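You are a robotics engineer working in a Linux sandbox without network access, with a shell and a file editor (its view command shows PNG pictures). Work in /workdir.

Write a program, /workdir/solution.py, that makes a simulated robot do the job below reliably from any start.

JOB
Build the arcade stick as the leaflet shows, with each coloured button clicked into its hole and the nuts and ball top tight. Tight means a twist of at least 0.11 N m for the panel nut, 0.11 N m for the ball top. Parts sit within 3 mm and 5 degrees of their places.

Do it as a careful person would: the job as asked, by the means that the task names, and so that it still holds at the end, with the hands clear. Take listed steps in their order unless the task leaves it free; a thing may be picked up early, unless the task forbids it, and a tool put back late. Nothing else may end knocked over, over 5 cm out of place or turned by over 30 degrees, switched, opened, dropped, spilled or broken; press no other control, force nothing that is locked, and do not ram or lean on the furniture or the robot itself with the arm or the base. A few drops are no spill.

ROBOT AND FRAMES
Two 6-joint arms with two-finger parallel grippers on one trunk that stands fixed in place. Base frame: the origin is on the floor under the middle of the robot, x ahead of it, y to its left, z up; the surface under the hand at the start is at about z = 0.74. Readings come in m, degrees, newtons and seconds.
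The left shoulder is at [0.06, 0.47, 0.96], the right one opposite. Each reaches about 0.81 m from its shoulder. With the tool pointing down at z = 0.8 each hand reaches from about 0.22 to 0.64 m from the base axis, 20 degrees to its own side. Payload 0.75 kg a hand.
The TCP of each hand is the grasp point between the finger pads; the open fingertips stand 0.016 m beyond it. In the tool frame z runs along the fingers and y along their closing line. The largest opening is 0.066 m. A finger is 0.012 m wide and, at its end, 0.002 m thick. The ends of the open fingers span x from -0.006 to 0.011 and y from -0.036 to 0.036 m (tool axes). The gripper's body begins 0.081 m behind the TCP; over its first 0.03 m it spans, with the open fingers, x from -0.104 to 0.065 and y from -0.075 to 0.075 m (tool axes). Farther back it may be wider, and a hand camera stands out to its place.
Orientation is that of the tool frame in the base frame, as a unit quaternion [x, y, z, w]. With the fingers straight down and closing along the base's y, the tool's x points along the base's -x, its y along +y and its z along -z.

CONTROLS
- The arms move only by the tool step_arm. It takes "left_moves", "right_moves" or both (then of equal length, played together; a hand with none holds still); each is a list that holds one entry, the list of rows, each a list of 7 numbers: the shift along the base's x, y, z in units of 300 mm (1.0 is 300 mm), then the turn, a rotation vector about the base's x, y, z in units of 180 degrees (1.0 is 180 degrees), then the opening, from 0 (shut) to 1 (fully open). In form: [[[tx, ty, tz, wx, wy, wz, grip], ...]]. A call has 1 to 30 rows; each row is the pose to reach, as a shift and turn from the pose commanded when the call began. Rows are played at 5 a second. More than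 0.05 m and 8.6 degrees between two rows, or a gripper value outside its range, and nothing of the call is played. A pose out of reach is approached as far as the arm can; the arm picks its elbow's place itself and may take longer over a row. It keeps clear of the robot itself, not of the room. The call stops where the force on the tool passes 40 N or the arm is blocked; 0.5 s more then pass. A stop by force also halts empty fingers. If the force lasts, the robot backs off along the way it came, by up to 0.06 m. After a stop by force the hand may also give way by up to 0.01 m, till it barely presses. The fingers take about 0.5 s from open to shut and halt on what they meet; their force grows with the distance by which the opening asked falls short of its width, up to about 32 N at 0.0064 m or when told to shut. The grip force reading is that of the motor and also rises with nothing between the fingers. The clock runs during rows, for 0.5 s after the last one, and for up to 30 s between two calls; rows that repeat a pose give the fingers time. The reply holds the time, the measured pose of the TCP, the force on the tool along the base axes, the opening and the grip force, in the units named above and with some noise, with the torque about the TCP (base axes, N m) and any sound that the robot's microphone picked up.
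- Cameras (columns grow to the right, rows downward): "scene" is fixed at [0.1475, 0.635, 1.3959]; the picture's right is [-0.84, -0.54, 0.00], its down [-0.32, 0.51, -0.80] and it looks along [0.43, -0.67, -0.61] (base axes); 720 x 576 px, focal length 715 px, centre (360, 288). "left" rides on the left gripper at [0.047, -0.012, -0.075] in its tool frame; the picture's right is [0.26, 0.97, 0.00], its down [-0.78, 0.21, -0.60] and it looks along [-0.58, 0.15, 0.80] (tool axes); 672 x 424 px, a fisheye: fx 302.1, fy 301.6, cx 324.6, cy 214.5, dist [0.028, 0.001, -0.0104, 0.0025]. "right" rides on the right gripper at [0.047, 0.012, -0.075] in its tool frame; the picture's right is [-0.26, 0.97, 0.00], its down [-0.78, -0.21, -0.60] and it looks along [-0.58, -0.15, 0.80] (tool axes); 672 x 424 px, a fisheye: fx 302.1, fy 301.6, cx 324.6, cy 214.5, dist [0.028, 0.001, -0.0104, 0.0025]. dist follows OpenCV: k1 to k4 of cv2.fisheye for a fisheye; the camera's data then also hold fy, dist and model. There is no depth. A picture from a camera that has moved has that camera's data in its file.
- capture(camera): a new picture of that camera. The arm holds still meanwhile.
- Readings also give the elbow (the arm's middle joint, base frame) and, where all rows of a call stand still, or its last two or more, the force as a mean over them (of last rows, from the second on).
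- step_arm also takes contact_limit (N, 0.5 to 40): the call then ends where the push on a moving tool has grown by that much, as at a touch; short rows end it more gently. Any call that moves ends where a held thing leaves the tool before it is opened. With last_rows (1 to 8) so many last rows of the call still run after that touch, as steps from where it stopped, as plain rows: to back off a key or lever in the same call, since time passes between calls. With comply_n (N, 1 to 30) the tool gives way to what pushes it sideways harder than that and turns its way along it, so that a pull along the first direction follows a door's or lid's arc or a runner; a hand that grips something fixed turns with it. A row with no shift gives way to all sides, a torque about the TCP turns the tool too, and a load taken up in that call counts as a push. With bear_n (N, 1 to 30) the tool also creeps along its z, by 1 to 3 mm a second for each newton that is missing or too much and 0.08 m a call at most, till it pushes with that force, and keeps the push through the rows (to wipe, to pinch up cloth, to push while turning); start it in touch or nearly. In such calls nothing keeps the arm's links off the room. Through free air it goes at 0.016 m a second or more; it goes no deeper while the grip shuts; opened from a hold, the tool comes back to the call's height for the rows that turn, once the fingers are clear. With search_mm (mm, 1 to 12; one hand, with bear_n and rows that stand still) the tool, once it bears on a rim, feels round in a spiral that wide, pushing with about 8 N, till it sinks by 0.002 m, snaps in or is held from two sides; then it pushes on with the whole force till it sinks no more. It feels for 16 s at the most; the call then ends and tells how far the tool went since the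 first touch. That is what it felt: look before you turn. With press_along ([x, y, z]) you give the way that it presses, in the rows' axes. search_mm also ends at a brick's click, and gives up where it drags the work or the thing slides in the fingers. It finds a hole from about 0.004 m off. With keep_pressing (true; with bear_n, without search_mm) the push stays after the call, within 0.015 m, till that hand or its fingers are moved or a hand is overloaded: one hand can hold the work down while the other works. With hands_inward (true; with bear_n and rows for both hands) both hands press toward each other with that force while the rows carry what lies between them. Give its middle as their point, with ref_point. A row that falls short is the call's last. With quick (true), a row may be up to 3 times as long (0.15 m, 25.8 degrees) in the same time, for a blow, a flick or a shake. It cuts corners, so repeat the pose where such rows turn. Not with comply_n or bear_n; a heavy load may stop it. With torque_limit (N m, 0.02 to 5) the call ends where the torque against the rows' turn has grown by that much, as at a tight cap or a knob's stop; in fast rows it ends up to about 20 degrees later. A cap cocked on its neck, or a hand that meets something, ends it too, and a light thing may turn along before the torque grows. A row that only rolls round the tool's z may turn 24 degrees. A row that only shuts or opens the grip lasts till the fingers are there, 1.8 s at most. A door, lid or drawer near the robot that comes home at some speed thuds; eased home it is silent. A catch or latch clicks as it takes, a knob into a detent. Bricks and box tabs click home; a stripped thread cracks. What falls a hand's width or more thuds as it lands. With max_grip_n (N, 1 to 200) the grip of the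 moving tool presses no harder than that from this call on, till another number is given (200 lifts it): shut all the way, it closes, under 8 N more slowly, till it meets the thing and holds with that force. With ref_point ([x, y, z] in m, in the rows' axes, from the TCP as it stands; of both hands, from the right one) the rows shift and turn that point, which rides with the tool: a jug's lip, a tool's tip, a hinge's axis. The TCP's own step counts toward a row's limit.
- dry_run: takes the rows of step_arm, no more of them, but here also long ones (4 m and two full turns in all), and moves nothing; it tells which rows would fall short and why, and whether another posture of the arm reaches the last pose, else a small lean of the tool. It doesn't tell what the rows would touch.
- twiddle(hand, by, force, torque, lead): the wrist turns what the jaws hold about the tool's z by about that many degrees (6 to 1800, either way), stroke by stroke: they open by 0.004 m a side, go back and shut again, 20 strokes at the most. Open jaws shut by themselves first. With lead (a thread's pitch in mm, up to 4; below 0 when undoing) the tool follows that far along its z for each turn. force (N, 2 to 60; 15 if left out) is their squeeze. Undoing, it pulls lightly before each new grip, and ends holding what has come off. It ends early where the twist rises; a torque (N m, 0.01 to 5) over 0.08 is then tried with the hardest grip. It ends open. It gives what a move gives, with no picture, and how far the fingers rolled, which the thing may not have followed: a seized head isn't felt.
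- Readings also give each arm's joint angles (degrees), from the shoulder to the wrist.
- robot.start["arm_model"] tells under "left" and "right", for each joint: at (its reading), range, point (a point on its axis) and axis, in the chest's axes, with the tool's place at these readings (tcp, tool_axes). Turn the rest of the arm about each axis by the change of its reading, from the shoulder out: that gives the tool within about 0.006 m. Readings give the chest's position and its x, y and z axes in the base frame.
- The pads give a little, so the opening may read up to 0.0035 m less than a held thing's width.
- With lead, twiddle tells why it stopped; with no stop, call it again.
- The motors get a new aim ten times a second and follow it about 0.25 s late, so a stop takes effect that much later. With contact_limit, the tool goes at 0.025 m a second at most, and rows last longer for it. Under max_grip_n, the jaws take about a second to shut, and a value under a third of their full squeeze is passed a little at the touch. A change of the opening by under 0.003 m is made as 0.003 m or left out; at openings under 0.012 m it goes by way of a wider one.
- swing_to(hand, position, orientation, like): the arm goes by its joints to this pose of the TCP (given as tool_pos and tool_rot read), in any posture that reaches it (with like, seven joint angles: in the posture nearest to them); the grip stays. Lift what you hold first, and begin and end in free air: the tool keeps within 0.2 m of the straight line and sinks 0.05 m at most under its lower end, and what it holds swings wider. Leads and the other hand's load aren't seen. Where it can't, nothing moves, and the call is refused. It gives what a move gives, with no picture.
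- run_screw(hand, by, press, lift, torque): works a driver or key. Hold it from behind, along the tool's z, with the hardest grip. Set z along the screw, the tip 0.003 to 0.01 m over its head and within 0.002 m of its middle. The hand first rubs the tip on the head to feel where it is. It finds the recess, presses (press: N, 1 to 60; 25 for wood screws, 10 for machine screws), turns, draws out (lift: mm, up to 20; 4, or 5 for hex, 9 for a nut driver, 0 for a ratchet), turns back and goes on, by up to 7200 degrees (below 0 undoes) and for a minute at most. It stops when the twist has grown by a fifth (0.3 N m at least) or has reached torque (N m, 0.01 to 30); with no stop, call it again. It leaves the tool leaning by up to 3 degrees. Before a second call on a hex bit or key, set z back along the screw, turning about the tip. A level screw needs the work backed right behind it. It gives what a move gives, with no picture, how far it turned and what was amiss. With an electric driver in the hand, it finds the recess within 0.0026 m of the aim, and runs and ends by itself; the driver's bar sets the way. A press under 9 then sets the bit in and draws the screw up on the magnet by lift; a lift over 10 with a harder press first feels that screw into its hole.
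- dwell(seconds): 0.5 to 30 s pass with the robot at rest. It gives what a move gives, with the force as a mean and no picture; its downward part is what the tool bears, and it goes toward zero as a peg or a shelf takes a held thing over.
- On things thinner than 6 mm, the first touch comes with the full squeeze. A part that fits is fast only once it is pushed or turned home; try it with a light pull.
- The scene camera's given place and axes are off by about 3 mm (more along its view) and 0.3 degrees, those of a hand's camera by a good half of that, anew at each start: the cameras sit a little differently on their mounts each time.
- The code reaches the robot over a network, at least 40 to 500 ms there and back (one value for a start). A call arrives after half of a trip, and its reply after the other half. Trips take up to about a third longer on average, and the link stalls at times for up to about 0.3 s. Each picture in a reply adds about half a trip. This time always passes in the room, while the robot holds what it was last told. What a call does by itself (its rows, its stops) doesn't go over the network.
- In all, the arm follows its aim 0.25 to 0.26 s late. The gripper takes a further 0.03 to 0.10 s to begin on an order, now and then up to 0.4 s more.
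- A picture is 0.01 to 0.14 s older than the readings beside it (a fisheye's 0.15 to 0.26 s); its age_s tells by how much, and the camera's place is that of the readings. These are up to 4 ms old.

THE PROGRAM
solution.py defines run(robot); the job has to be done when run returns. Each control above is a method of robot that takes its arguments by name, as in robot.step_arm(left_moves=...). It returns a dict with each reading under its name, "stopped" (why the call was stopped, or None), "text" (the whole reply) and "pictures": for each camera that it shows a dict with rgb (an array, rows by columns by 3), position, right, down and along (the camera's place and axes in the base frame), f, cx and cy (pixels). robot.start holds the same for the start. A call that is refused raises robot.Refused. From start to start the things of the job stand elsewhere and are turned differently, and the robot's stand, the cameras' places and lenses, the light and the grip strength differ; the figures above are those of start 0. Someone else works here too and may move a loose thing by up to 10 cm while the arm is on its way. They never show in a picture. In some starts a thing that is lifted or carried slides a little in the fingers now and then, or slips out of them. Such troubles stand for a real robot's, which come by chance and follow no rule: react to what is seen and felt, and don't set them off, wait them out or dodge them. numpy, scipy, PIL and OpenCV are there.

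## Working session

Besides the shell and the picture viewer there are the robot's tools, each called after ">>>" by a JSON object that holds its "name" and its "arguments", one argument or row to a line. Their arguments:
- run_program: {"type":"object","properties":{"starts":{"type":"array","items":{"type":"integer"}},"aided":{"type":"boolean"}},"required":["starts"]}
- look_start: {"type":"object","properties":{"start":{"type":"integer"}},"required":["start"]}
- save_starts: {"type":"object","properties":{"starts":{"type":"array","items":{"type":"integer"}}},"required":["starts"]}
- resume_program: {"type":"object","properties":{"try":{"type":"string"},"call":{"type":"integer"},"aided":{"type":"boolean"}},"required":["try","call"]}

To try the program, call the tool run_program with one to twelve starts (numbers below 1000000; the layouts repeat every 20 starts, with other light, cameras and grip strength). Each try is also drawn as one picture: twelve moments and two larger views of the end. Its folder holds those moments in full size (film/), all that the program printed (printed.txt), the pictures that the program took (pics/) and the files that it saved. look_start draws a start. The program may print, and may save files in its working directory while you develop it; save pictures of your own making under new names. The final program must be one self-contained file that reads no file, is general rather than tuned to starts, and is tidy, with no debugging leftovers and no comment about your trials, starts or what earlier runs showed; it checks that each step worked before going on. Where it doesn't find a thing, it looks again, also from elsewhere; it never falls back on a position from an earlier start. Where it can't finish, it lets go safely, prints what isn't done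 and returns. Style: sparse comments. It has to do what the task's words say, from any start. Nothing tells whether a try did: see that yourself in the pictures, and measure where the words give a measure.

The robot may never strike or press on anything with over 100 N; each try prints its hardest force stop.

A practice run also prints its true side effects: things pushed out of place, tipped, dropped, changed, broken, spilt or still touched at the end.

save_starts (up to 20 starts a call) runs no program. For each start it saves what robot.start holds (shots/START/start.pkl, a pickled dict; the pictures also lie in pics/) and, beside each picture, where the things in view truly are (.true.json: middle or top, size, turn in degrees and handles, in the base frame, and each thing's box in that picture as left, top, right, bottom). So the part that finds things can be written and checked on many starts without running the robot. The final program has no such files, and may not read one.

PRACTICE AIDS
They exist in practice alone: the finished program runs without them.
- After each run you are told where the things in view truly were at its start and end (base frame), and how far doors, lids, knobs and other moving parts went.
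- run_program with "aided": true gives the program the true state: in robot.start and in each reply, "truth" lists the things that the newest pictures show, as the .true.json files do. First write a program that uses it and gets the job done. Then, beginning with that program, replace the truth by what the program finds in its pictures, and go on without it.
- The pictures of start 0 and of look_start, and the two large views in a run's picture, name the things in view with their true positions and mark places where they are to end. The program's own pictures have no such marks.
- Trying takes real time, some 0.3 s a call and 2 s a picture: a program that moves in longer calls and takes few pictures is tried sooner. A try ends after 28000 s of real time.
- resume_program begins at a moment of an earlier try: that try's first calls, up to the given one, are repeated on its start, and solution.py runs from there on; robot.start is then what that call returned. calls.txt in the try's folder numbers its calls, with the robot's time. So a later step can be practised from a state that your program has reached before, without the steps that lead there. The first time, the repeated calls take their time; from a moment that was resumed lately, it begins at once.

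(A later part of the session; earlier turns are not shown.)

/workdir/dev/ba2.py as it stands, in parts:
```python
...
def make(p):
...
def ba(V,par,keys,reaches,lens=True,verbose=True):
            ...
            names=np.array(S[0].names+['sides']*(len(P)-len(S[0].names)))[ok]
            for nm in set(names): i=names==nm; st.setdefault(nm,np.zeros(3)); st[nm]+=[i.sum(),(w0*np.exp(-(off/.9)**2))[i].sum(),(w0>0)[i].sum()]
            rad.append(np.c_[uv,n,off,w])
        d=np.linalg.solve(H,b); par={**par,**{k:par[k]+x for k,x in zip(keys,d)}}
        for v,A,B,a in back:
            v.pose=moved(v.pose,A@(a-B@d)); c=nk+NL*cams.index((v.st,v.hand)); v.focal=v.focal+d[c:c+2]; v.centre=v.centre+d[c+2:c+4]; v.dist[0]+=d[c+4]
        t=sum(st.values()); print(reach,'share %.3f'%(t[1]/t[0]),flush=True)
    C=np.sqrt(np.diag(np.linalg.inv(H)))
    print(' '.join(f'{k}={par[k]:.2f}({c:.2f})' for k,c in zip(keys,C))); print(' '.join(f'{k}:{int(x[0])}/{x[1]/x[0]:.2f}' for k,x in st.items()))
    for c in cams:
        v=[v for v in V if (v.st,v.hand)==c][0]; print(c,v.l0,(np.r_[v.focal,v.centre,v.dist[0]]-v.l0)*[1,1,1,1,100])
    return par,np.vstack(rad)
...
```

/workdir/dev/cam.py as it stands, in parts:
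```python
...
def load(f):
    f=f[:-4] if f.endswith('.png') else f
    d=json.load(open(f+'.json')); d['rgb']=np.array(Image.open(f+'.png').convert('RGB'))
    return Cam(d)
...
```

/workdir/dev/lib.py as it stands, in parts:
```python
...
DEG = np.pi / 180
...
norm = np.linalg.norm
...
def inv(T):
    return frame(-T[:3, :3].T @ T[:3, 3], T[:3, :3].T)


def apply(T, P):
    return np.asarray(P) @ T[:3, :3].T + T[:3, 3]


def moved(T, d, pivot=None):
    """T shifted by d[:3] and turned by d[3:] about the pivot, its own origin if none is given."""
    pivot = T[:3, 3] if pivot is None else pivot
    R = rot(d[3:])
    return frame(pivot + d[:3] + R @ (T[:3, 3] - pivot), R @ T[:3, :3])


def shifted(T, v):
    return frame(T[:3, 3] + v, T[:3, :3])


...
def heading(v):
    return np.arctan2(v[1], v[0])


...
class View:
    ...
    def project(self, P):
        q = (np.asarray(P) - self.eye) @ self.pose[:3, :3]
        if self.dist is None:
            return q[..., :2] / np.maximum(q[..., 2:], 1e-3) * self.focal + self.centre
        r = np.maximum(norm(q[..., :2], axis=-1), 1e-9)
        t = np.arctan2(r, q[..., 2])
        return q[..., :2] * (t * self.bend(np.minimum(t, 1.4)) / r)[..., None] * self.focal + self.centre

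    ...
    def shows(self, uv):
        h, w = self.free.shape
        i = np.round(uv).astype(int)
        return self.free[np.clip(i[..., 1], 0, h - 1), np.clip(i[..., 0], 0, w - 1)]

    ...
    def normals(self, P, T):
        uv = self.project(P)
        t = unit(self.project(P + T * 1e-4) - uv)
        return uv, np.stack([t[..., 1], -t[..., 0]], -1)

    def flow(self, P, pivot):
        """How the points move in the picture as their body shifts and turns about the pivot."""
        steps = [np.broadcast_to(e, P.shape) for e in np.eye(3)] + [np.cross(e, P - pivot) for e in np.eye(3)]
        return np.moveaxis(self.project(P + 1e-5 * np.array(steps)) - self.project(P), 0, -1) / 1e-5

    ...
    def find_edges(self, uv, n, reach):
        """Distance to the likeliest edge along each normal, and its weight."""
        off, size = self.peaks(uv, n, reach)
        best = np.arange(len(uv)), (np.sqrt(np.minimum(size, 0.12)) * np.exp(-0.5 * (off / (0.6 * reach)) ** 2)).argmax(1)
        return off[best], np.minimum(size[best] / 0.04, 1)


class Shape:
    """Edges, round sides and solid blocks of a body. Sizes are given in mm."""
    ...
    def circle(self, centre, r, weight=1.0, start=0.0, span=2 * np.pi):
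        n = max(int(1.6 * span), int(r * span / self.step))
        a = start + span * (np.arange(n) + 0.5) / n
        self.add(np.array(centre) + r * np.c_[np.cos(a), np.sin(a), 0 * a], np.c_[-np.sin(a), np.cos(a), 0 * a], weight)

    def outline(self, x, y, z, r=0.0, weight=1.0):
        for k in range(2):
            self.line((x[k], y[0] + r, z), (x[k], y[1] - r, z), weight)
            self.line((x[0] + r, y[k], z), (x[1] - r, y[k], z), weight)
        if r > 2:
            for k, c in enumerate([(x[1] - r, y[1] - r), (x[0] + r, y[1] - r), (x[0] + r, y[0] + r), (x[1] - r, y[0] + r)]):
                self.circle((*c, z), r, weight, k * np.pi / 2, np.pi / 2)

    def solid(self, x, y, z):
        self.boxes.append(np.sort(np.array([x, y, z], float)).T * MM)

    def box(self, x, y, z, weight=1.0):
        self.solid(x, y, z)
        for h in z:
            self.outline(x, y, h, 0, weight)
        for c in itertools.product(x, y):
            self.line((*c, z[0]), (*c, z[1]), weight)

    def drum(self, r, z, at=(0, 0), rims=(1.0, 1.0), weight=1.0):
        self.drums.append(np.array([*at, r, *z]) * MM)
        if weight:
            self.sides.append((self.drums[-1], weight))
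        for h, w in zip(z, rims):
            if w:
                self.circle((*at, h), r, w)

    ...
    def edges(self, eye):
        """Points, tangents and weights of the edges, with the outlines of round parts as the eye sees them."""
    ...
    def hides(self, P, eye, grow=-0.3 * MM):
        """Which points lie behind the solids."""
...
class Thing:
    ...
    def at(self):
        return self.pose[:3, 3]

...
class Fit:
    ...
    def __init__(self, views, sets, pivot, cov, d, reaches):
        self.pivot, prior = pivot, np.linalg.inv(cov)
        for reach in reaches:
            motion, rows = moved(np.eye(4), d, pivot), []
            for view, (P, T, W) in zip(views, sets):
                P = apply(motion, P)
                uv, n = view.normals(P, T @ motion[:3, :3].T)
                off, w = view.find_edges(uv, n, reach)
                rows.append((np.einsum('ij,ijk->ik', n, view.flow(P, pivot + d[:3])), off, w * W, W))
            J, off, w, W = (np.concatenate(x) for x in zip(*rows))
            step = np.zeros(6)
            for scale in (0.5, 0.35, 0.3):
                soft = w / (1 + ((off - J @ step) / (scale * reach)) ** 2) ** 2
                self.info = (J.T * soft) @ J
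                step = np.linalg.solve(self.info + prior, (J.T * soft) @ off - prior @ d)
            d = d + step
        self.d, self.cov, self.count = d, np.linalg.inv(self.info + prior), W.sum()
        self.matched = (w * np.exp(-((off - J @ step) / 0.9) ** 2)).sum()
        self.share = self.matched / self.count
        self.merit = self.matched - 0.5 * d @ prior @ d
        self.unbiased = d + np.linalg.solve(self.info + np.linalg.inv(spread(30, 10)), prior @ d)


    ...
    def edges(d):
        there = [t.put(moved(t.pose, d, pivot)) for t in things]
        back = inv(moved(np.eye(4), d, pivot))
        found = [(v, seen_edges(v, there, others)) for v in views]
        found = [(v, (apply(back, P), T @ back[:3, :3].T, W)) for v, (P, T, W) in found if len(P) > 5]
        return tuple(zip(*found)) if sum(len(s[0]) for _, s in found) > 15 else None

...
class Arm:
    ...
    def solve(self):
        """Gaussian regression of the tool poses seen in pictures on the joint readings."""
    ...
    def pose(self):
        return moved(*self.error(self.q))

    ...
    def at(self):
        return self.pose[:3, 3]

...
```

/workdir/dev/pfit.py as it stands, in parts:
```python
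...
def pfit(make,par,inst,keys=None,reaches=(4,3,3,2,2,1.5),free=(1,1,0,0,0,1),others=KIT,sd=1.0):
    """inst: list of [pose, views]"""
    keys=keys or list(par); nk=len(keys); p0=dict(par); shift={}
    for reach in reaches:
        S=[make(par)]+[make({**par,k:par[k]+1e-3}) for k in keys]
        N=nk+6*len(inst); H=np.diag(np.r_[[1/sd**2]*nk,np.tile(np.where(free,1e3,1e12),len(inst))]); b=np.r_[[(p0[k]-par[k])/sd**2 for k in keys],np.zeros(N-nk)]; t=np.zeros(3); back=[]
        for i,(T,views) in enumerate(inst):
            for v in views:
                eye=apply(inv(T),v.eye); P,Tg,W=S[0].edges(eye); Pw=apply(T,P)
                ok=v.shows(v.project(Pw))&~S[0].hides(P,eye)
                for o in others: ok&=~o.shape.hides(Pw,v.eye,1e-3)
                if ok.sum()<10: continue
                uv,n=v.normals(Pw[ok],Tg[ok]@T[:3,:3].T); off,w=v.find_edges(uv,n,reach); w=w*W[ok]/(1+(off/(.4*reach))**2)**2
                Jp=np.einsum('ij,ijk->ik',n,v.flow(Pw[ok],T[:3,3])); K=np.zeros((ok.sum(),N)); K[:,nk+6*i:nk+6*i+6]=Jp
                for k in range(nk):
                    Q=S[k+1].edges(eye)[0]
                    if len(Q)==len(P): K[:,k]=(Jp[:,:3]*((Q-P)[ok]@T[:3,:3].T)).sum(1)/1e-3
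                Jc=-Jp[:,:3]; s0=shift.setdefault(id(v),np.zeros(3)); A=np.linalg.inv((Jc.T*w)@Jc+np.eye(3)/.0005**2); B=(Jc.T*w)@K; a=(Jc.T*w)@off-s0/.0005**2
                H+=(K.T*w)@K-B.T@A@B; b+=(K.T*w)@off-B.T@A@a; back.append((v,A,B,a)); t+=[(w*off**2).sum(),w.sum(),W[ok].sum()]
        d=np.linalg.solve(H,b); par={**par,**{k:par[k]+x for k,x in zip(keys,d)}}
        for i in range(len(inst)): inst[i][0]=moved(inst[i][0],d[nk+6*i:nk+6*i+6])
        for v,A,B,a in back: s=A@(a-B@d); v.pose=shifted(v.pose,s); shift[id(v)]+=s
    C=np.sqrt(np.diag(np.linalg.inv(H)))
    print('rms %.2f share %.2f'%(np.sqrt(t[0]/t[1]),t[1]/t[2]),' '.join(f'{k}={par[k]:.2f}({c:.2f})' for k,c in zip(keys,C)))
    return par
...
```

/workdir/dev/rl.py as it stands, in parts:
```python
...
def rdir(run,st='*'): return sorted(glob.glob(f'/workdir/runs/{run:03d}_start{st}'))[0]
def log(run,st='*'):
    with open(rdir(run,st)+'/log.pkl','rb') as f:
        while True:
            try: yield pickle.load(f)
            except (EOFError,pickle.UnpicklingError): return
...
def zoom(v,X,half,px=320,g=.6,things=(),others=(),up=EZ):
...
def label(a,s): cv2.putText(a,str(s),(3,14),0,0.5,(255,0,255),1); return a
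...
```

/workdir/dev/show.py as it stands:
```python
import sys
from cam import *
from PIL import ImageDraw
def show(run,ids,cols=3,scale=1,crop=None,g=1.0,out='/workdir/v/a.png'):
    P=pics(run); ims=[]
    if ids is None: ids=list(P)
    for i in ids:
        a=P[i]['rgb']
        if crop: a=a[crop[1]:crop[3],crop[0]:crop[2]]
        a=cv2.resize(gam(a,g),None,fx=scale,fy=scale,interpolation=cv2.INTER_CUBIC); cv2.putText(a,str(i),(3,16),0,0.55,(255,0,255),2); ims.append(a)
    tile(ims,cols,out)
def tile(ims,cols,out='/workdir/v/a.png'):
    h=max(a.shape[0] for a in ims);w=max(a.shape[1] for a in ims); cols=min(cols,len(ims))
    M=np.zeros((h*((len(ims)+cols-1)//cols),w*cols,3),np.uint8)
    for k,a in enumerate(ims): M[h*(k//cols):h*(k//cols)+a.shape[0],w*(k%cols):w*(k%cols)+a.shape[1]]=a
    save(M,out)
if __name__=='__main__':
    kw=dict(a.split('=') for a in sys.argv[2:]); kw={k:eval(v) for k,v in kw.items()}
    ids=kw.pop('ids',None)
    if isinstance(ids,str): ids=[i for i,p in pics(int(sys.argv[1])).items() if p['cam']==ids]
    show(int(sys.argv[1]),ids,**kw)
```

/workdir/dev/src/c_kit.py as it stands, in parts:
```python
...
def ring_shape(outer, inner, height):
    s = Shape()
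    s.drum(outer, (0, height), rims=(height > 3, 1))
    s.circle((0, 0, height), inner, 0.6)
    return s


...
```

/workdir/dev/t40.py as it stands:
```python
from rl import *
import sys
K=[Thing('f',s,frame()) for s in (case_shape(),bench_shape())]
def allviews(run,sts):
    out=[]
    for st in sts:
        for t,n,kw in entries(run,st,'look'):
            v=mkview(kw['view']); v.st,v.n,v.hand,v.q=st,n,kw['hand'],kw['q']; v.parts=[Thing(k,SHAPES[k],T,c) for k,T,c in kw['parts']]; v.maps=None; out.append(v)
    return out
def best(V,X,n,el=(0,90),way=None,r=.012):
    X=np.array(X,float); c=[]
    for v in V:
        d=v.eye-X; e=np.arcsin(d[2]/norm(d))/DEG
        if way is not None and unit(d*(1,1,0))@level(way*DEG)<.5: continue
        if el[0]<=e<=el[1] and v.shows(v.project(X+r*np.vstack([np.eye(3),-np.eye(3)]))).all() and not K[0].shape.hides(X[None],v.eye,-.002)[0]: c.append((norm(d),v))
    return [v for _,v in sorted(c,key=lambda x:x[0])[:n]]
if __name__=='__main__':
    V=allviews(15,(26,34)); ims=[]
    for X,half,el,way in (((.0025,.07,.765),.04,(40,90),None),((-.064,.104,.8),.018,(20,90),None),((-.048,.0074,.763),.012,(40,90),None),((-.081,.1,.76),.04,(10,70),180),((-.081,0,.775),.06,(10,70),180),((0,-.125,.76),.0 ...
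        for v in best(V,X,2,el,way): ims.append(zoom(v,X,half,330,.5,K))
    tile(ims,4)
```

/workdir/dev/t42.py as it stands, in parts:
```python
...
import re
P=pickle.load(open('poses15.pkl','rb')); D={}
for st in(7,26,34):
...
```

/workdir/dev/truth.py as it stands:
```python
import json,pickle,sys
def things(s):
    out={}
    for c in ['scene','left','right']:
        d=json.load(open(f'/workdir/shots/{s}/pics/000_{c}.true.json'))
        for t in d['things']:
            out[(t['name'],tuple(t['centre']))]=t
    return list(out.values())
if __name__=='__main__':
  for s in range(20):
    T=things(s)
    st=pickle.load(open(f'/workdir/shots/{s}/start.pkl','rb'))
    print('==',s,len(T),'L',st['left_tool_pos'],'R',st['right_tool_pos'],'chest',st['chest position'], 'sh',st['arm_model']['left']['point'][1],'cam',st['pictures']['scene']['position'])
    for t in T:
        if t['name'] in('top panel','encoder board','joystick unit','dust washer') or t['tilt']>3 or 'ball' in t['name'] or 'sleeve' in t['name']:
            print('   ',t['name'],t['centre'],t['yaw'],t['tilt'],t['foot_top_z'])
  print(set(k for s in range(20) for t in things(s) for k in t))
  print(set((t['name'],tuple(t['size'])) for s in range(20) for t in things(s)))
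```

```bash
cd /workdir/dev; cat > pf2.py <<'E'
from t40 import *
import truth
KIT=K
PO={(st,n):(pose,share) for st,n,pose,share,*_ in pickle.load(open('poses15.pkl','rb'))}
V=[v for v in allviews(15,(7,26,34)) if PO.get((v.st,v.n),(0,0))[1]>.6]
for v in V: v.pose=PO[v.st,v.n][0].copy()
def pfit(make,par,inst,keys=None,reaches=(4,3,3,2,2,1.5),free=(1,1,0,0,0,1),others=KIT,sd=1.0,vs=.0003):
    keys=keys or list(par); nk=len(keys); p0=dict(par); shift={}
    for reach in reaches:
        S=[make(par)]+[make({**par,k:par[k]+1e-3}) for k in keys]
        N=nk+6*len(inst); H=np.diag(np.r_[[1/sd**2]*nk,np.tile(np.where(free,1e3,1e12),len(inst))]); b=np.r_[[(p0[k]-par[k])/sd**2 for k in keys],np.zeros(N-nk)]; t=np.zeros(3); back=[]
        for i,(T,views) in enumerate(inst):
            for v in views:
                eye=apply(inv(T),v.eye); P,Tg,W=S[0].edges(eye); Pw=apply(T,P)
                ok=v.shows(v.project(Pw))&~S[0].hides(P,eye)
                for o in list(others)+[p for p in v.parts if norm(p.at-T[:3,3])>.012]: ok&=~o.shape.hides(apply(inv(o.pose),Pw),apply(inv(o.pose),v.eye),5e-4)
                if ok.sum()<10: continue
                uv,n=v.normals(Pw[ok],Tg[ok]@T[:3,:3].T); off,w=v.find_edges(uv,n,reach); w=.3*w*W[ok]/(1+(off/(.4*reach))**2)**2
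                Jp=np.einsum('ij,ijk->ik',n,v.flow(Pw[ok],T[:3,3])); Km=np.zeros((ok.sum(),N)); Km[:,nk+6*i:nk+6*i+6]=Jp
                for k in range(nk):
                    Q=S[k+1].edges(eye)[0]
                    if len(Q)==len(P): Km[:,k]=(Jp[:,:3]*((Q-P)[ok]@T[:3,:3].T)).sum(1)/1e-3
                Jc=-Jp[:,:3]; s0=shift.setdefault(id(v),np.zeros(3)); A=np.linalg.inv((Jc.T*w)@Jc+np.eye(3)/vs**2); B=(Jc.T*w)@Km; a=(Jc.T*w)@off-s0/vs**2
                H+=(Km.T*w)@Km-B.T@A@B; b+=(Km.T*w)@off-B.T@A@a; back.append((v,A,B,a)); t+=[(w*off**2).sum(),w.sum(),.3*W[ok].sum()]
        d=np.linalg.solve(H,b); par={**par,**{k:par[k]+x for k,x in zip(keys,d)}}
        for i in range(len(inst)): inst[i][0]=moved(inst[i][0],d[nk+6*i:nk+6*i+6])
        for v,A,B,a in back: s=A@(a-B@d); v.pose=shifted(v.pose,s); shift[id(v)]+=s
    C=np.sqrt(np.diag(np.linalg.inv(H)))
    print('rms %.2f share %.2f'%(np.sqrt(t[0]/t[1]),t[1]/t[2]),' '.join(f'{k}={par[k]:.2f}({c:.2f})' for k,c in zip(keys,C)))
    for v in V: v.pose=PO[v.st,v.n][0].copy()
    return par
def instances(kind,n,el=(0,90),most=99,r=.01):
    out=[]
    for st in (7,26,34):
        O=[v for v in V if v.st==st]
        tilted=[np.array(t['centre'][:2])-({7:.45,26:.5,34:.5}[st],-.01) for t in truth.things(st%20) if t['tilt']>2]
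        for p in [p for p in O[0].parts if p.kind==kind and all(norm(p.at[:2]-x)>.005 for x in tilted)][:most]:
            T=p.pose.copy(); T[2,3]=round(T[2,3],3) if kind!='panel' else T[2,3]
            vs=best(O,apply(T,sum(p.shape.bounds)/2),n,el,None,r)
            if vs: out.append([T,vs])
    return out
def poses(inst): print([np.r_[i[0][:3,3]*1e3,heading(i[0][:3,0])/DEG].round(1).tolist() for i in inst])
def showfit(make,par,inst,half,n=4,px=330):
    s=make(par); c=sum(s.bounds)/2
    tile([zoom(v,apply(T,c),half,px,.5,things=[Thing('j',s,T)]) for T,W in inst for v in W[:2*n:2]][:12],4)
E
cat > t45.py <<'E'
from pf2 import *
def joy(p):
    s=Shape()
    s.box((-p['px'],p['px']),(-p['py'],p['py']),(p['pz']-p['pt'],p['pz']))
    s.box((-p['b'],p['b']),(-p['b'],p['b']),(p['yh'],p['pz']-p['pt']))
    s.box((-p['y'],p['y']),(-p['y'],p['y']),(0,p['yh']))
    s.drum(p['cr'],(p['pz'],p['cz']),rims=(.5,1)); s.drum(p['sr'],(p['cz'],p['sz']),rims=(0,.5)); s.drum(p['tr'],(p['sz'],p['tz']),rims=(0,.5))
    return s
par=dict(px=35,py=27,pz=40,pt=1.6,b=21.2,y=21.8,yh=3.4,cr=8.2,cz=43,sr=4.5,sz=79.5,tr=3,tz=88)
inst=instances('joystick',20); poses(inst); print([len(i[1]) for i in inst])
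par=pfit(joy,par,inst,reaches=(5,4,3,3,2,2,1.5)); poses(inst)
showfit(joy,par,inst,.055)
def brd(p):
    s=Shape()
    s.outline((-p['x'],p['x']),(-p['y'],p['y']),p['t'],1); s.solid((-p['x'],p['x']),(-p['y'],p['y']),(0,p['t']))
    for k in (1,-1):
        s.circle((0,k*p['hy'],p['t']),p['hr']); s.box((k*p['c0'],k*p['c1']),(p['cy0'],p['cy1']),(p['t'],p['ch']))
    s.box((p['u0'],p['u1']),(p['uy0'],p['uy1']),(p['t'],p['uh'])); s.box((-p['ix'],p['ix']),(p['iy0'],p['iy1']),(p['t'],2.6),.5)
    return s
par=dict(x=20,y=45,t=1.6,hy=38,hr=2.05,c0=11.4,c1=18.6,cy0=-16,cy1=28,ch=8.6,u0=6,u1=18,uy0=-43.3,uy1=-26,uh=11.6,ix=5,iy0=3,iy1=13)
inst=instances('board',20); poses(inst)
par=pfit(brd,par,inst); poses(inst)
s=brd(par); tile([zoom(v,T[:3,3],.05,440,.5,things=[Thing('j',s,T)]) for T,W in inst for v in W[:2]],3,'/workdir/v/b.png')
def pan(p):
    s=Shape()
    s.outline((-p['x'],p['x']),(-p['y'],p['y']),p['t'],p['r']); s.outline((-p['x'],p['x']),(-p['y'],p['y']),0,p['r'],.4)
    s.solid((-p['x'],p['x']),(-65,65),(0,p['t'])); s.solid((-105,105),(-p['y'],p['y']),(0,p['t']))
    for k in range(4):
        for near in (0,1): s.circle((p[f'u{k}'],p[f'v{k}']-near*p['dv'],p['t']),p['hr'])
    s.circle((p['ju'],p['jv'],p['t']),p['jr'])
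    for a in (1,-1):
        for b in (1,-1): s.circle((a*p['sx'],b*p['sy'],p['t']),p['sr'])
    return s
par=dict(x=118,y=78,t=3,r=13.5,u0=-14,v0=20,u1=20,v1=32,u2=56,v2=32,u3=92,v3=26,dv=38,hr=14.9,ju=-70,jv=2,jr=10.8,sx=104,sy=64,sr=3.4)
inst=instances('panel',20); poses(inst)
par=pfit(pan,par,inst); poses(inst)
E
time python3 t45.py
```

```text
[[-191.0, -67.0, 750.0, 45.0], [-200.0, -34.0, 750.0, -62.0], [-201.0, -12.0, 750.0, 11.0]]
[5, 6, 4]
rms 0.30 share 0.44 px=35.36(0.07) py=27.38(0.05) pz=39.92(0.18) pt=0.20(0.11) b=21.21(0.09) y=23.99(0.14) yh=5.22(0.28) cr=8.14(0.08) cz=43.94(0.21) sr=4.47(0.07) sz=79.75(0.37) tr=2.94(0.18) tz=87.53(0.55)
[[-190.8, -67.1, 750.0, 44.8], [-200.5, -34.1, 750.0, -62.4], [-201.6, -12.0, 750.0, 11.2]]
[[-150.0, 90.0, 760.0, 0.0], [-150.0, 90.0, 760.0, 0.0], [-150.0, 90.0, 760.0, 0.0]]
rms 0.26 share 0.51 x=20.17(0.05) y=44.98(0.06) t=1.85(0.12) hy=38.01(0.15) hr=2.09(0.10) c0=11.35(0.04) c1=18.59(0.04) cy0=-16.08(0.09) cy1=28.10(0.11) ch=9.17(0.12) u0=5.83(0.11) u1=17.93(0.09) uy0=-41.91(0.11) uy1=-25.71(0.11) uh=11.93(0.17) ix=5.08(0.11) iy0=2.87(0.16) iy1=13.52(0.20)
[[-150.1, 89.9, 760.0, 0.1], [-150.0, 89.8, 760.0, 0.1], [-150.0, 89.8, 760.0, 0.1]]
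[[-35.0, 238.0, 763.5, 0.0], [-35.0, 238.0, 763.5, 0.0], [-35.0, 238.0, 763.5, 0.0]]
rms 0.27 share 0.60 x=118.00(0.09) y=78.21(0.06) t=3.55(0.10) r=13.30(0.37) u0=-14.03(0.08) v0=20.01(0.07) u1=19.85(0.08) v1=32.01(0.08) u2=55.86(0.10) v2=32.00(0.09) u3=92.14(0.12) v3=26.10(0.11) dv=37.90(0.06) hr=14.82(0.02) ju=-70.19(0.13) jv=2.17(0.14) jr=10.54(0.08) sx=104.25(0.16) sy=64.22(0.16) sr=3.56(0.10)
[[-35.1, 238.3, 763.5, 0.1], [-34.9, 238.5, 763.5, -0.1], [-35.0, 238.5, 763.5, -0.1]]
real	0m10.294s
user	0m12.340s
sys	0m1.655s
```

View /workdir/v/a.png

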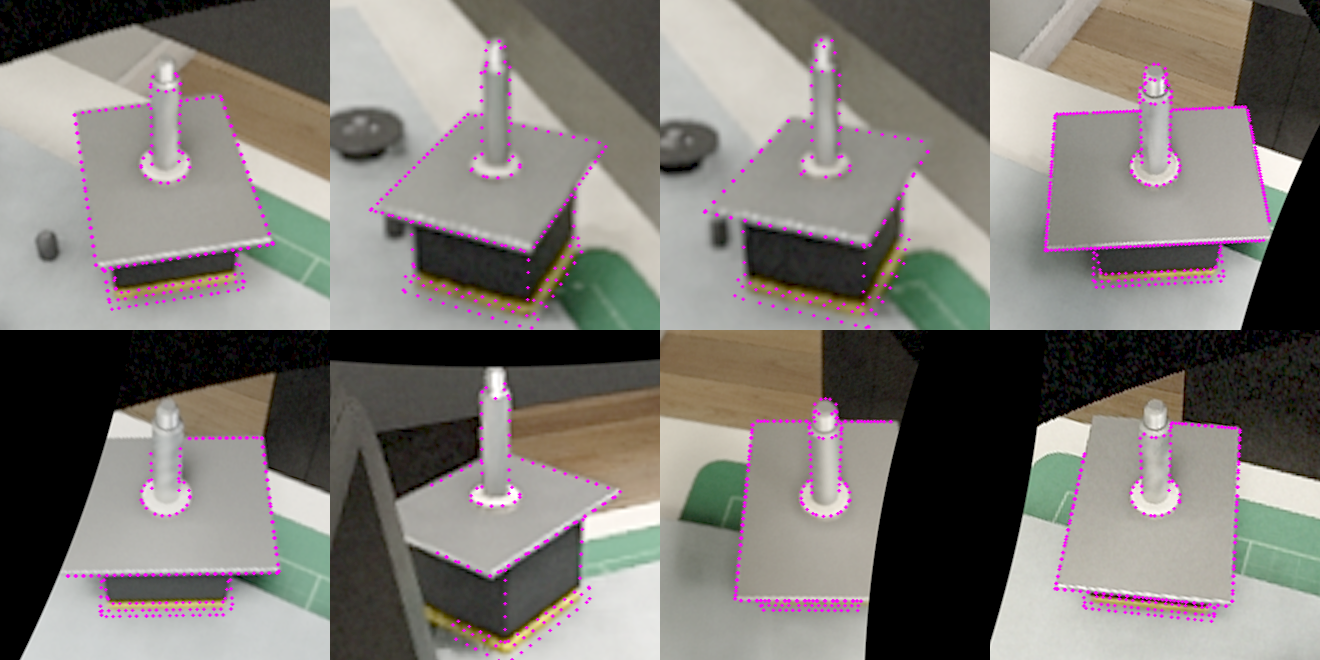

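View /workdir/v/b.png

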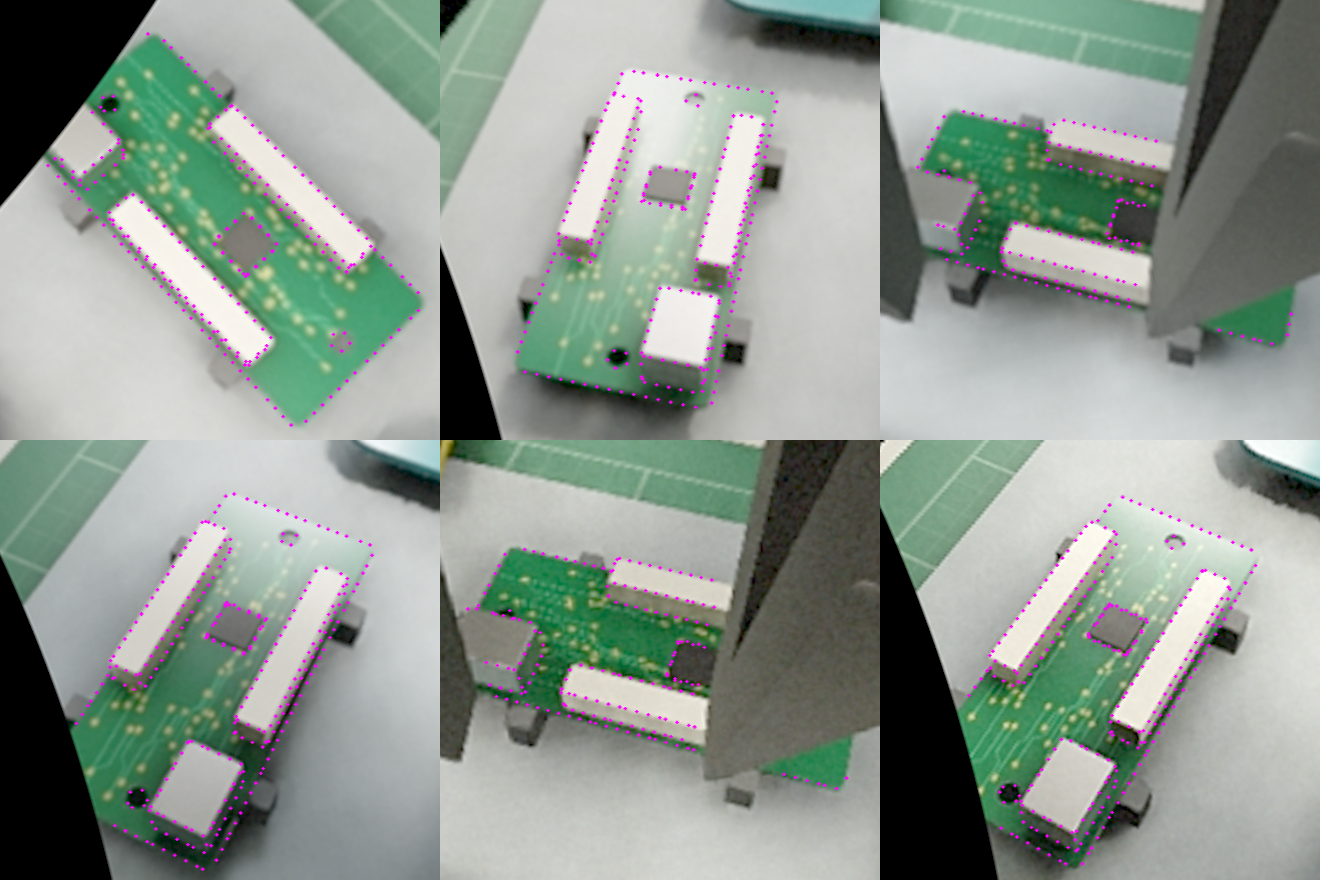

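```bash
cd /workdir/dev; cat > t46.py <<'E'
from pf2 import *
def btn(p):
    s=Shape()
    s.drum(p['r0'],(0,p['z0']),rims=(.5,0),weight=.5); s.drum(p['r1'],(p['z0'],p['z1']),rims=(1,0)); s.drum(p['r2'],(p['z1'],p['z1']+1.3),rims=(0,0),weight=0)
    s.circle((0,0,p['z2']),p['r2']); s.drum(p['r3'],(p['z1']+1.3,p['z3']),rims=(.5,.4),weight=.5)
    return s
par=dict(r0=10,z0=6.8,r1=14.4,z1=23.3,r2=16.7,z2=24,r3=11.9,z3=28.4)
inst=instances('button',8,r=.02); poses(inst)
par=pfit(btn,par,inst,free=(1,1,0,0,0,0)); poses(inst)
ims=[]
s=btn(par)
c=sorted([(norm(v.eye-T[:3,3]),k,T,v) for k,(T,W) in enumerate(inst) for v in W],key=lambda x:x[0])
lo=[x for x in c if (x[3].eye-x[2][:3,3])[2]/x[0]<.65]
for d,k,T,v in c[:2]+lo[:2]: ims.append(zoom(v,apply(T,(0,0,.015)),.025,330,.6,things=[Thing('b',s,T)]))
def nut(p):
    s=Shape(); s.drum(p['r0'],(0,p['z0']),rims=(0,0),weight=0); s.drum(p['r'],(p['z0'],p['z1'])); return s
par=dict(r0=9,z0=2.2,r=10.7,z1=12.3)
inst=instances('nut',8); poses(inst)
par=pfit(nut,par,inst,free=(1,1,0,0,0,0)); poses(inst); s=nut(par)
c=sorted([(norm(v.eye-T[:3,3]),k,T,v) for k,(T,W) in enumerate(inst) for v in W],key=lambda x:x[0])
lo=[x for x in c if (x[3].eye-x[2][:3,3])[2]/x[0]<.65]
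for d,k,T,v in c[:2]+lo[:2]: ims.append(zoom(v,apply(T,(0,0,.006)),.018,330,.9,things=[Thing('b',s,T)]))
ring=lambda p: ring_shape(p['o'],p['i'],p['h'])
for kind,par,h in (('sleeve',dict(o=6.3,i=4.7,h=36),.025),('washer',dict(o=18.9,i=7,h=1.6),.025)):
    inst=instances(kind,12); poses(inst)
    par=pfit(ring,par,inst,free=(1,1,0,0,0,0)); poses(inst); s=ring(par)
    c=sorted([(norm(v.eye-T[:3,3]),k,T,v) for k,(T,W) in enumerate(inst) for v in W],key=lambda x:x[0])
    lo=[x for x in c if (x[3].eye-x[2][:3,3])[2]/x[0]<.65]
    for d,k,T,v in c[:1]+lo[:1]: ims.append(zoom(v,apply(T,(0,0,par['h']/2e3)),h,330,.5,things=[Thing('b',s,T)]))
tile(ims,4)
E
time python3 t46.py
```

```text
[[-41.0, -236.0, 750.0, -90.0], [11.0, -236.0, 750.0, -90.0], [63.0, -236.0, 750.0, -90.0], [-41.0, -182.0, 750.0, -90.0], [11.0, -182.0, 750.0, -90.0], [-135.0, -230.0, 750.0, -125.0], [63.0, -290.0, 750.0, -90.0], [-53.0, -379.0, 740.0, -137.0], [11.0, -236.0, 750.0, -90.0], [-98.0, -273.0, 750.0, -131.0], [-41.0, -182.0, 750.0, -90.0], [-154.0, -360.0, 740.0, 108.0], [63.0, -182.0, 750.0, -90.0], [-41.0, -236.0, 750.0, -90.0], [11.0, -236.0, 750.0, -90.0], [63.0, -236.0, 750.0, -90.0], [-41.0, -182.0, 750.0, -90.0], [-145.0, -223.0, 750.0, -178.0]]
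rms 0.35 share 0.29 r0=8.96(0.42) z0=8.05(0.14) r1=14.12(0.06) z1=25.05(0.14) r2=16.64(0.03) z2=25.44(0.10) r3=12.22(0.06) z3=29.64(0.12)
[[-41.1, -236.1, 750.0, -90.0], [12.1, -238.0, 750.0, -90.0], [63.3, -236.2, 750.0, -90.0], [-40.7, -182.3, 750.0, -90.0], [12.3, -183.0, 750.0, -90.0], [-134.6, -229.1, 750.0, -125.0], [63.2, -291.1, 750.0, -90.0], [-53.3, -378.4, 740.0, -137.0], [12.0, -236.5, 750.0, -90.0], [-98.1, -274.1, 750.0, -131.0], [-40.1, -182.6, 750.0, -90.0], [-153.7, -361.6, 740.0, 108.0], [63.7, -181.4, 750.0, -90.0], [-40.9, -236.6, 750.0, -90.0], [11.4, -236.8, 750.0, -90.0], [63.4, -236.1, 750.0, -90.0], [-40.9, -182.8, 750.0, -90.0], [-145.1, -223.9, 750.0, -178.0]]
[[-103.0, -146.0, 750.0, -90.0], [-117.0, -96.0, 750.0, -118.0], [-134.0, -300.0, 750.0, -53.0], [-121.0, -116.0, 750.0, -66.0], [69.0, -379.0, 740.0, 5.0], [-87.0, -222.0, 750.0, -173.0], [-103.0, -355.0, 740.0, 71.0], [-14.0, -383.0, 740.0, -69.0], [-103.0, -199.0, 750.0, -90.0], [-105.0, -289.0, 750.0, -49.0], [-85.0, -370.0, 740.0, 126.0]]
rms 0.33 share 0.36 r0=9.00(1.00) z0=2.49(0.19) r=11.05(0.03) z1=12.86(0.14)
[[-102.8, -145.6, 750.0, -90.0], [-116.8, -95.6, 750.0, -118.0], [-133.5, -298.7, 750.0, -53.0], [-120.7, -115.7, 750.0, -66.0], [68.6, -377.5, 740.0, 5.0], [-86.8, -221.7, 750.0, -173.0], [-102.7, -354.1, 740.0, 71.0], [-14.4, -382.4, 740.0, -69.0], [-102.4, -198.7, 750.0, -90.0], [-104.6, -288.2, 750.0, -49.0], [-84.8, -368.8, 740.0, 126.0]]
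[[-70.0, -139.0, 750.0, 173.0], [14.0, -382.0, 740.0, -78.0], [-87.0, -161.0, 750.0, -123.0]]
rms 0.26 share 0.53 o=6.18(0.03) i=4.72(0.11) h=35.05(0.17)
[[-69.9, -139.1, 750.0, 173.0], [14.4, -383.0, 740.0, -78.0], [-86.9, -161.0, 750.0, -123.0]]
[[-167.0, -165.0, 760.0, -90.0], [-167.0, -165.0, 760.0, -90.0], [-167.0, -165.0, 760.0, -90.0]]
rms 0.26 share 0.58 o=18.98(0.06) i=7.09(0.12) h=1.62(0.14)
[[-167.1, -165.1, 760.0, -90.0], [-167.1, -165.2, 760.0, -90.0], [-166.9, -165.1, 760.0, -90.0]]
real	0m11.494s
user	0m15.042s
sys	0m1.692s
```

View /workdir/v/a.png

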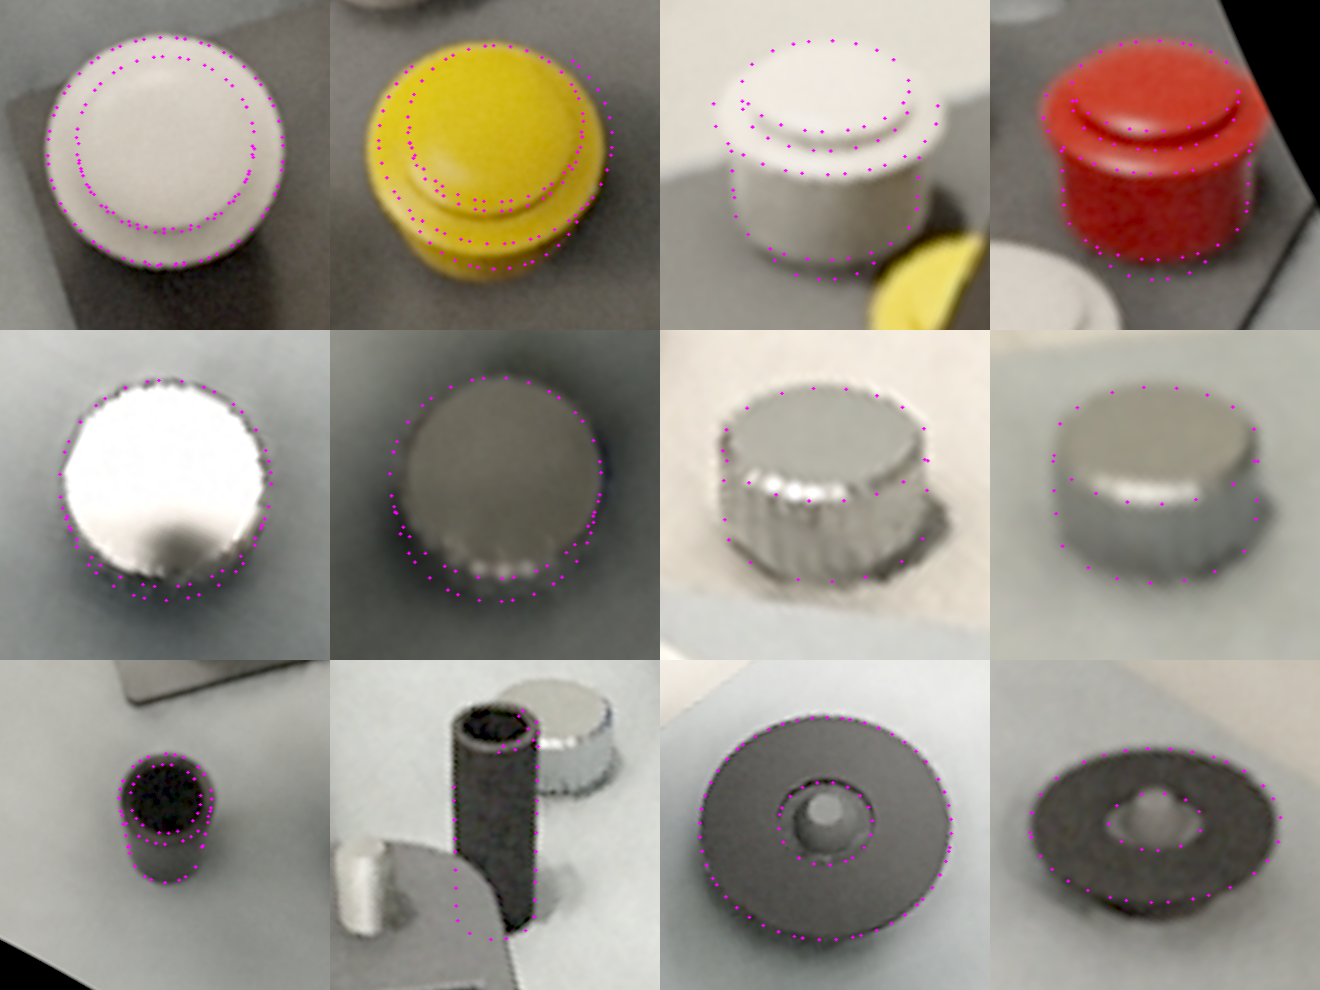

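```bash
cd /workdir/dev; cat > t47.py <<'E'
from pf2 import *
W=[v for v in V if v.st==34]
ims=[]
for X in ((.115,-.355,.755),(-.159,-.367,.755)):
    for v in best(W,X,4,(0,90),None,.02): ims.append(label(zoom(v,X,.025,330,.7),'%d %.0f'%(v.n,norm(v.eye-X)*1e3)))
# ball
for st in (7,26,34):
    W=[v for v in V if v.st==st]; pts=[]
    v=max(W,key=lambda v:v.shows(v.project(np.array([[0,-.36,.75],[-.15,-.36,.75],[0,-.2,.75],[.1,-.36,.75]]))).sum()+v.eye[2]); ims.append(cv2.resize(gam(v.rgb,.7)[:,124:548],(330,330)))
tile(ims,4)
E
python3 t47.py
```

```text
(no output)
```

View /workdir/v/a.png

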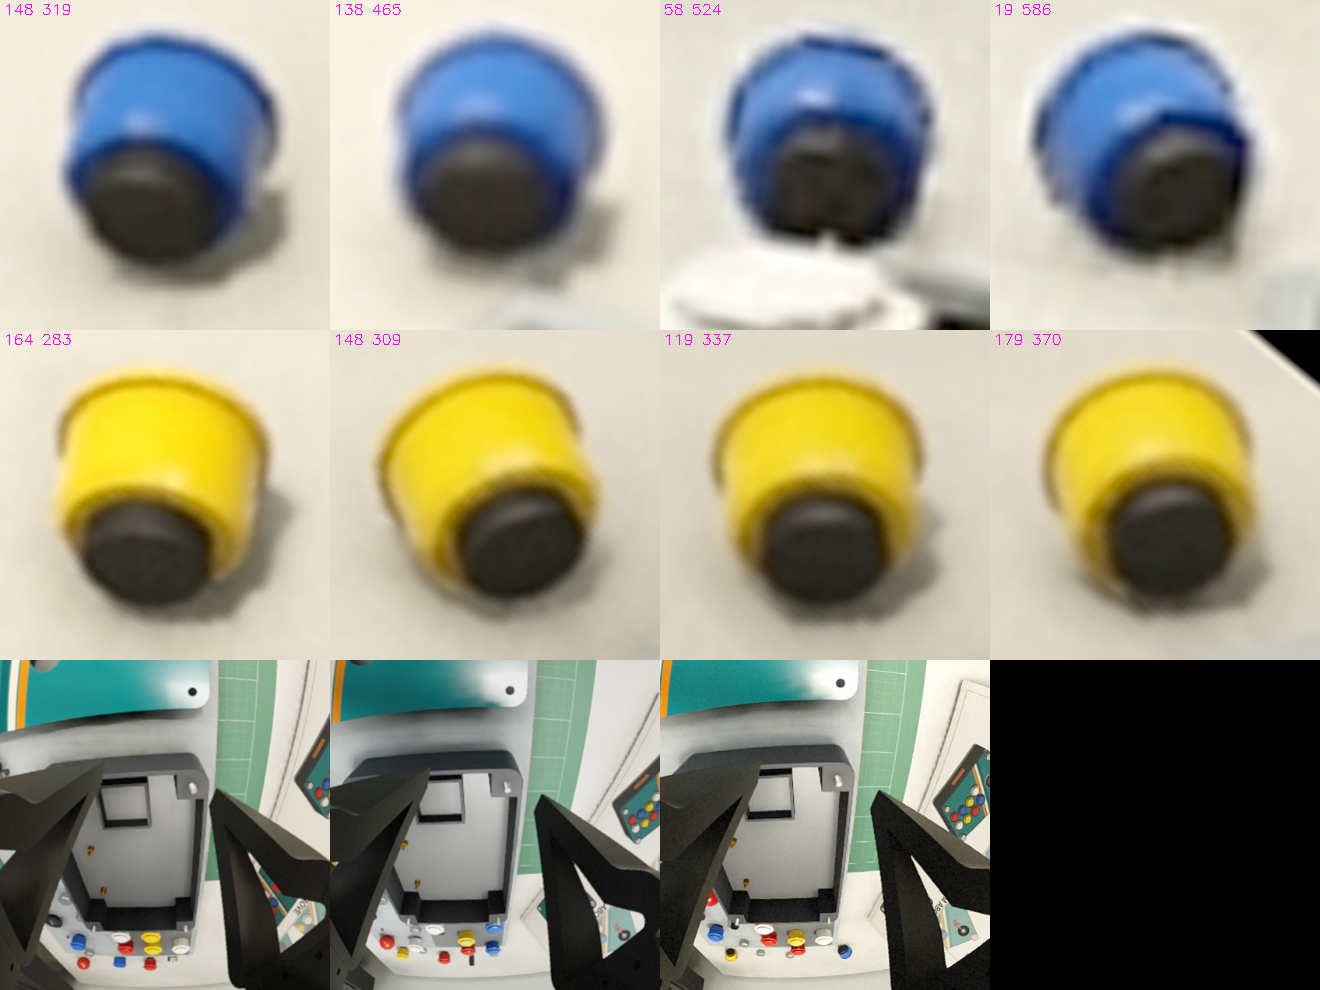

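```bash
cd /workdir/dev; cat > t48.py <<'E'
from rl import *
for st in (7,26):
    last=None; out=[]
    for t,n,kw in log(15,st):
        if t!='call': continue
        r=kw['reply']
        if kw['name']=='capture' and last:
            h=kw['kw']['camera']
            if h+'_tool_pos' in r: out.append((n,round(norm(np.array(r[h+'_tool_pos'])-last[h+'_tool_pos'])*1e3,1),round(r['clock']-last['clock'],2)))
            else: print(r.keys()); break
        last=r
    print([o for o in out if o[1]>.25]); print(out[:8])
E
python3 t48.py
```

```text
dict_keys(['stopped', 'text', 'taken', 'truth'])
[]
[]
dict_keys(['stopped', 'text', 'taken', 'truth'])
[]
[]
```

```bash
cd /workdir/dev; ls ../runs/015_start7/pics | head -8; cat ../runs/015_start7/pics/$(ls ../runs/015_start7/pics | grep -v true | grep json | tail -1); cat > t48.py <<'E'
from rl import *
import json,os
for st in (7,26):
    last=None; out=[]; F=sorted(f for f in glob.glob(rdir(15,st)+'/pics/*.json') if 'true' not in f and '000_' not in f); k=0
    for t,n,kw in log(15,st):
        if t!='call': continue
        r=kw['reply']
        if kw['name']=='capture':
            h=kw['kw']['camera']; j=json.load(open(F[k])); k+=1
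            p=np.array(last[h+'_tool_pos'])+Rotation.from_quat(last[h+'_tool_rot']).apply((.047,.012 if h=='right' else -.012,-.075))
            out.append((n,h[0],round(float(norm(np.array(j['position'])-p))*1e3,1)))
        else: last=r
    print(len(F),k,out)
E
python3 t48.py
```

```text
000_left.json
000_left.png
000_right.json
000_right.png
000_scene.json
000_scene.png
007_left.json
007_left.png
{"position": [0.3791, -0.0784, 0.9515], "right": [0.1888, 0.9536, 0.2344], "down": [0.6566, -0.3, 0.692], "along": [0.7302, 0.0233, -0.6828], "f": 302.1, "cx": 324.6, "cy": 214.5, "fy": 301.6, "dist": [0.028, 0.001, -0.0104, 0.0025], "model": "fisheye", "age_s": 0.193}54 54 [(6, 'l', 1.9), (8, 'l', 1.6), (12, 'l', 1.7), (15, 'l', 1.4), (19, 'l', 1.6), (22, 'l', 1.9), (25, 'l', 1.4), (29, 'l', 1.7), (32, 'l', 2.1), (35, 'l', 1.4), (38, 'l', 1.5), (42, 'l', 1.9), (45, 'l', 1.4), (48, 'l', 1.7), (52, 'l', 1.3), (56, 'l', 1.8), (59, 'l', 1.5), (63, 'l', 1.9), (66, 'l', 1.7), (69, 'l', 1.6), (72, 'l', 1.6), (76, 'l', 1.5), (80, 'l', 1.4), (83, 'l', 1.7), (86, 'l', 1.5), (90, 'l', 1.4), (93, 'l', 1.3), (99, 'r', 1.1), (101, 'r', 1.0), (105, 'r', 0.9), (108, 'r', 0.8), (112, 'r', 1.0), (115, 'r', 1.1), (118, 'r', 0.6), (123, 'r', 1.0), (126, 'r', 1.0), (129, 'r', 1.1), (132, 'r', 1.2), (136, 'r', 0.7), (139, 'r', 0.7), (142, 'r', 1.0), (145, 'r', 1.3), (148, 'r', 1.4), (152, 'r', 0.3), (155, 'r', 1.2), (158, 'r', 0.5), (161, 'r', 0.2), (164, 'r', 0.9), (167, 'r', 0.5), (171, 'r', 1.2), (175, 'r', 0.9), (179, 'r', 1.3), (182, 'r', 1.0), (185, 'r', 0.8)]
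54 54 [(6, 'l', 1.7), (8, 'l', 1.7), (12, 'l', 1.3), (15, 'l', 1.7), (19, 'l', 1.4), (22, 'l', 1.8), (25, 'l', 1.6), (29, 'l', 2.1), (32, 'l', 1.8), (36, 'l', 1.4), (39, 'l', 1.0), (42, 'l', 1.8), (45, 'l', 1.6), (48, 'l', 1.0), (51, 'l', 1.7), (55, 'l', 1.4), (58, 'l', 1.3), (61, 'l', 1.6), (65, 'l', 1.7), (69, 'l', 0.9), (73, 'l', 1.8), (77, 'l', 1.2), (80, 'l', 1.3), (83, 'l', 1.3), (86, 'l', 1.3), (90, 'l', 1.9), (93, 'l', 1.7), (99, 'r', 0.7), (101, 'r', 0.7), (105, 'r', 0.3), (109, 'r', 1.1), (113, 'r', 0.5), (116, 'r', 0.7), (119, 'r', 1.1), (123, 'r', 0.8), (126, 'r', 0.6), (129, 'r', 0.4), (132, 'r', 0.5), (135, 'r', 0.8), (138, 'r', 1.0), (142, 'r', 0.5), (145, 'r', 0.7), (148, 'r', 1.2), (152, 'r', 0.3), (156, 'r', 1.0), (160, 'r', 1.1), (164, 'r', 1.1), (167, 'r', 1.6), (170, 'r', 1.0), (173, 'r', 0.8), (176, 'r', 0.7), (179, 'r', 0.9), (183, 'r', 0.9), (186, 'r', 0.5)]
```

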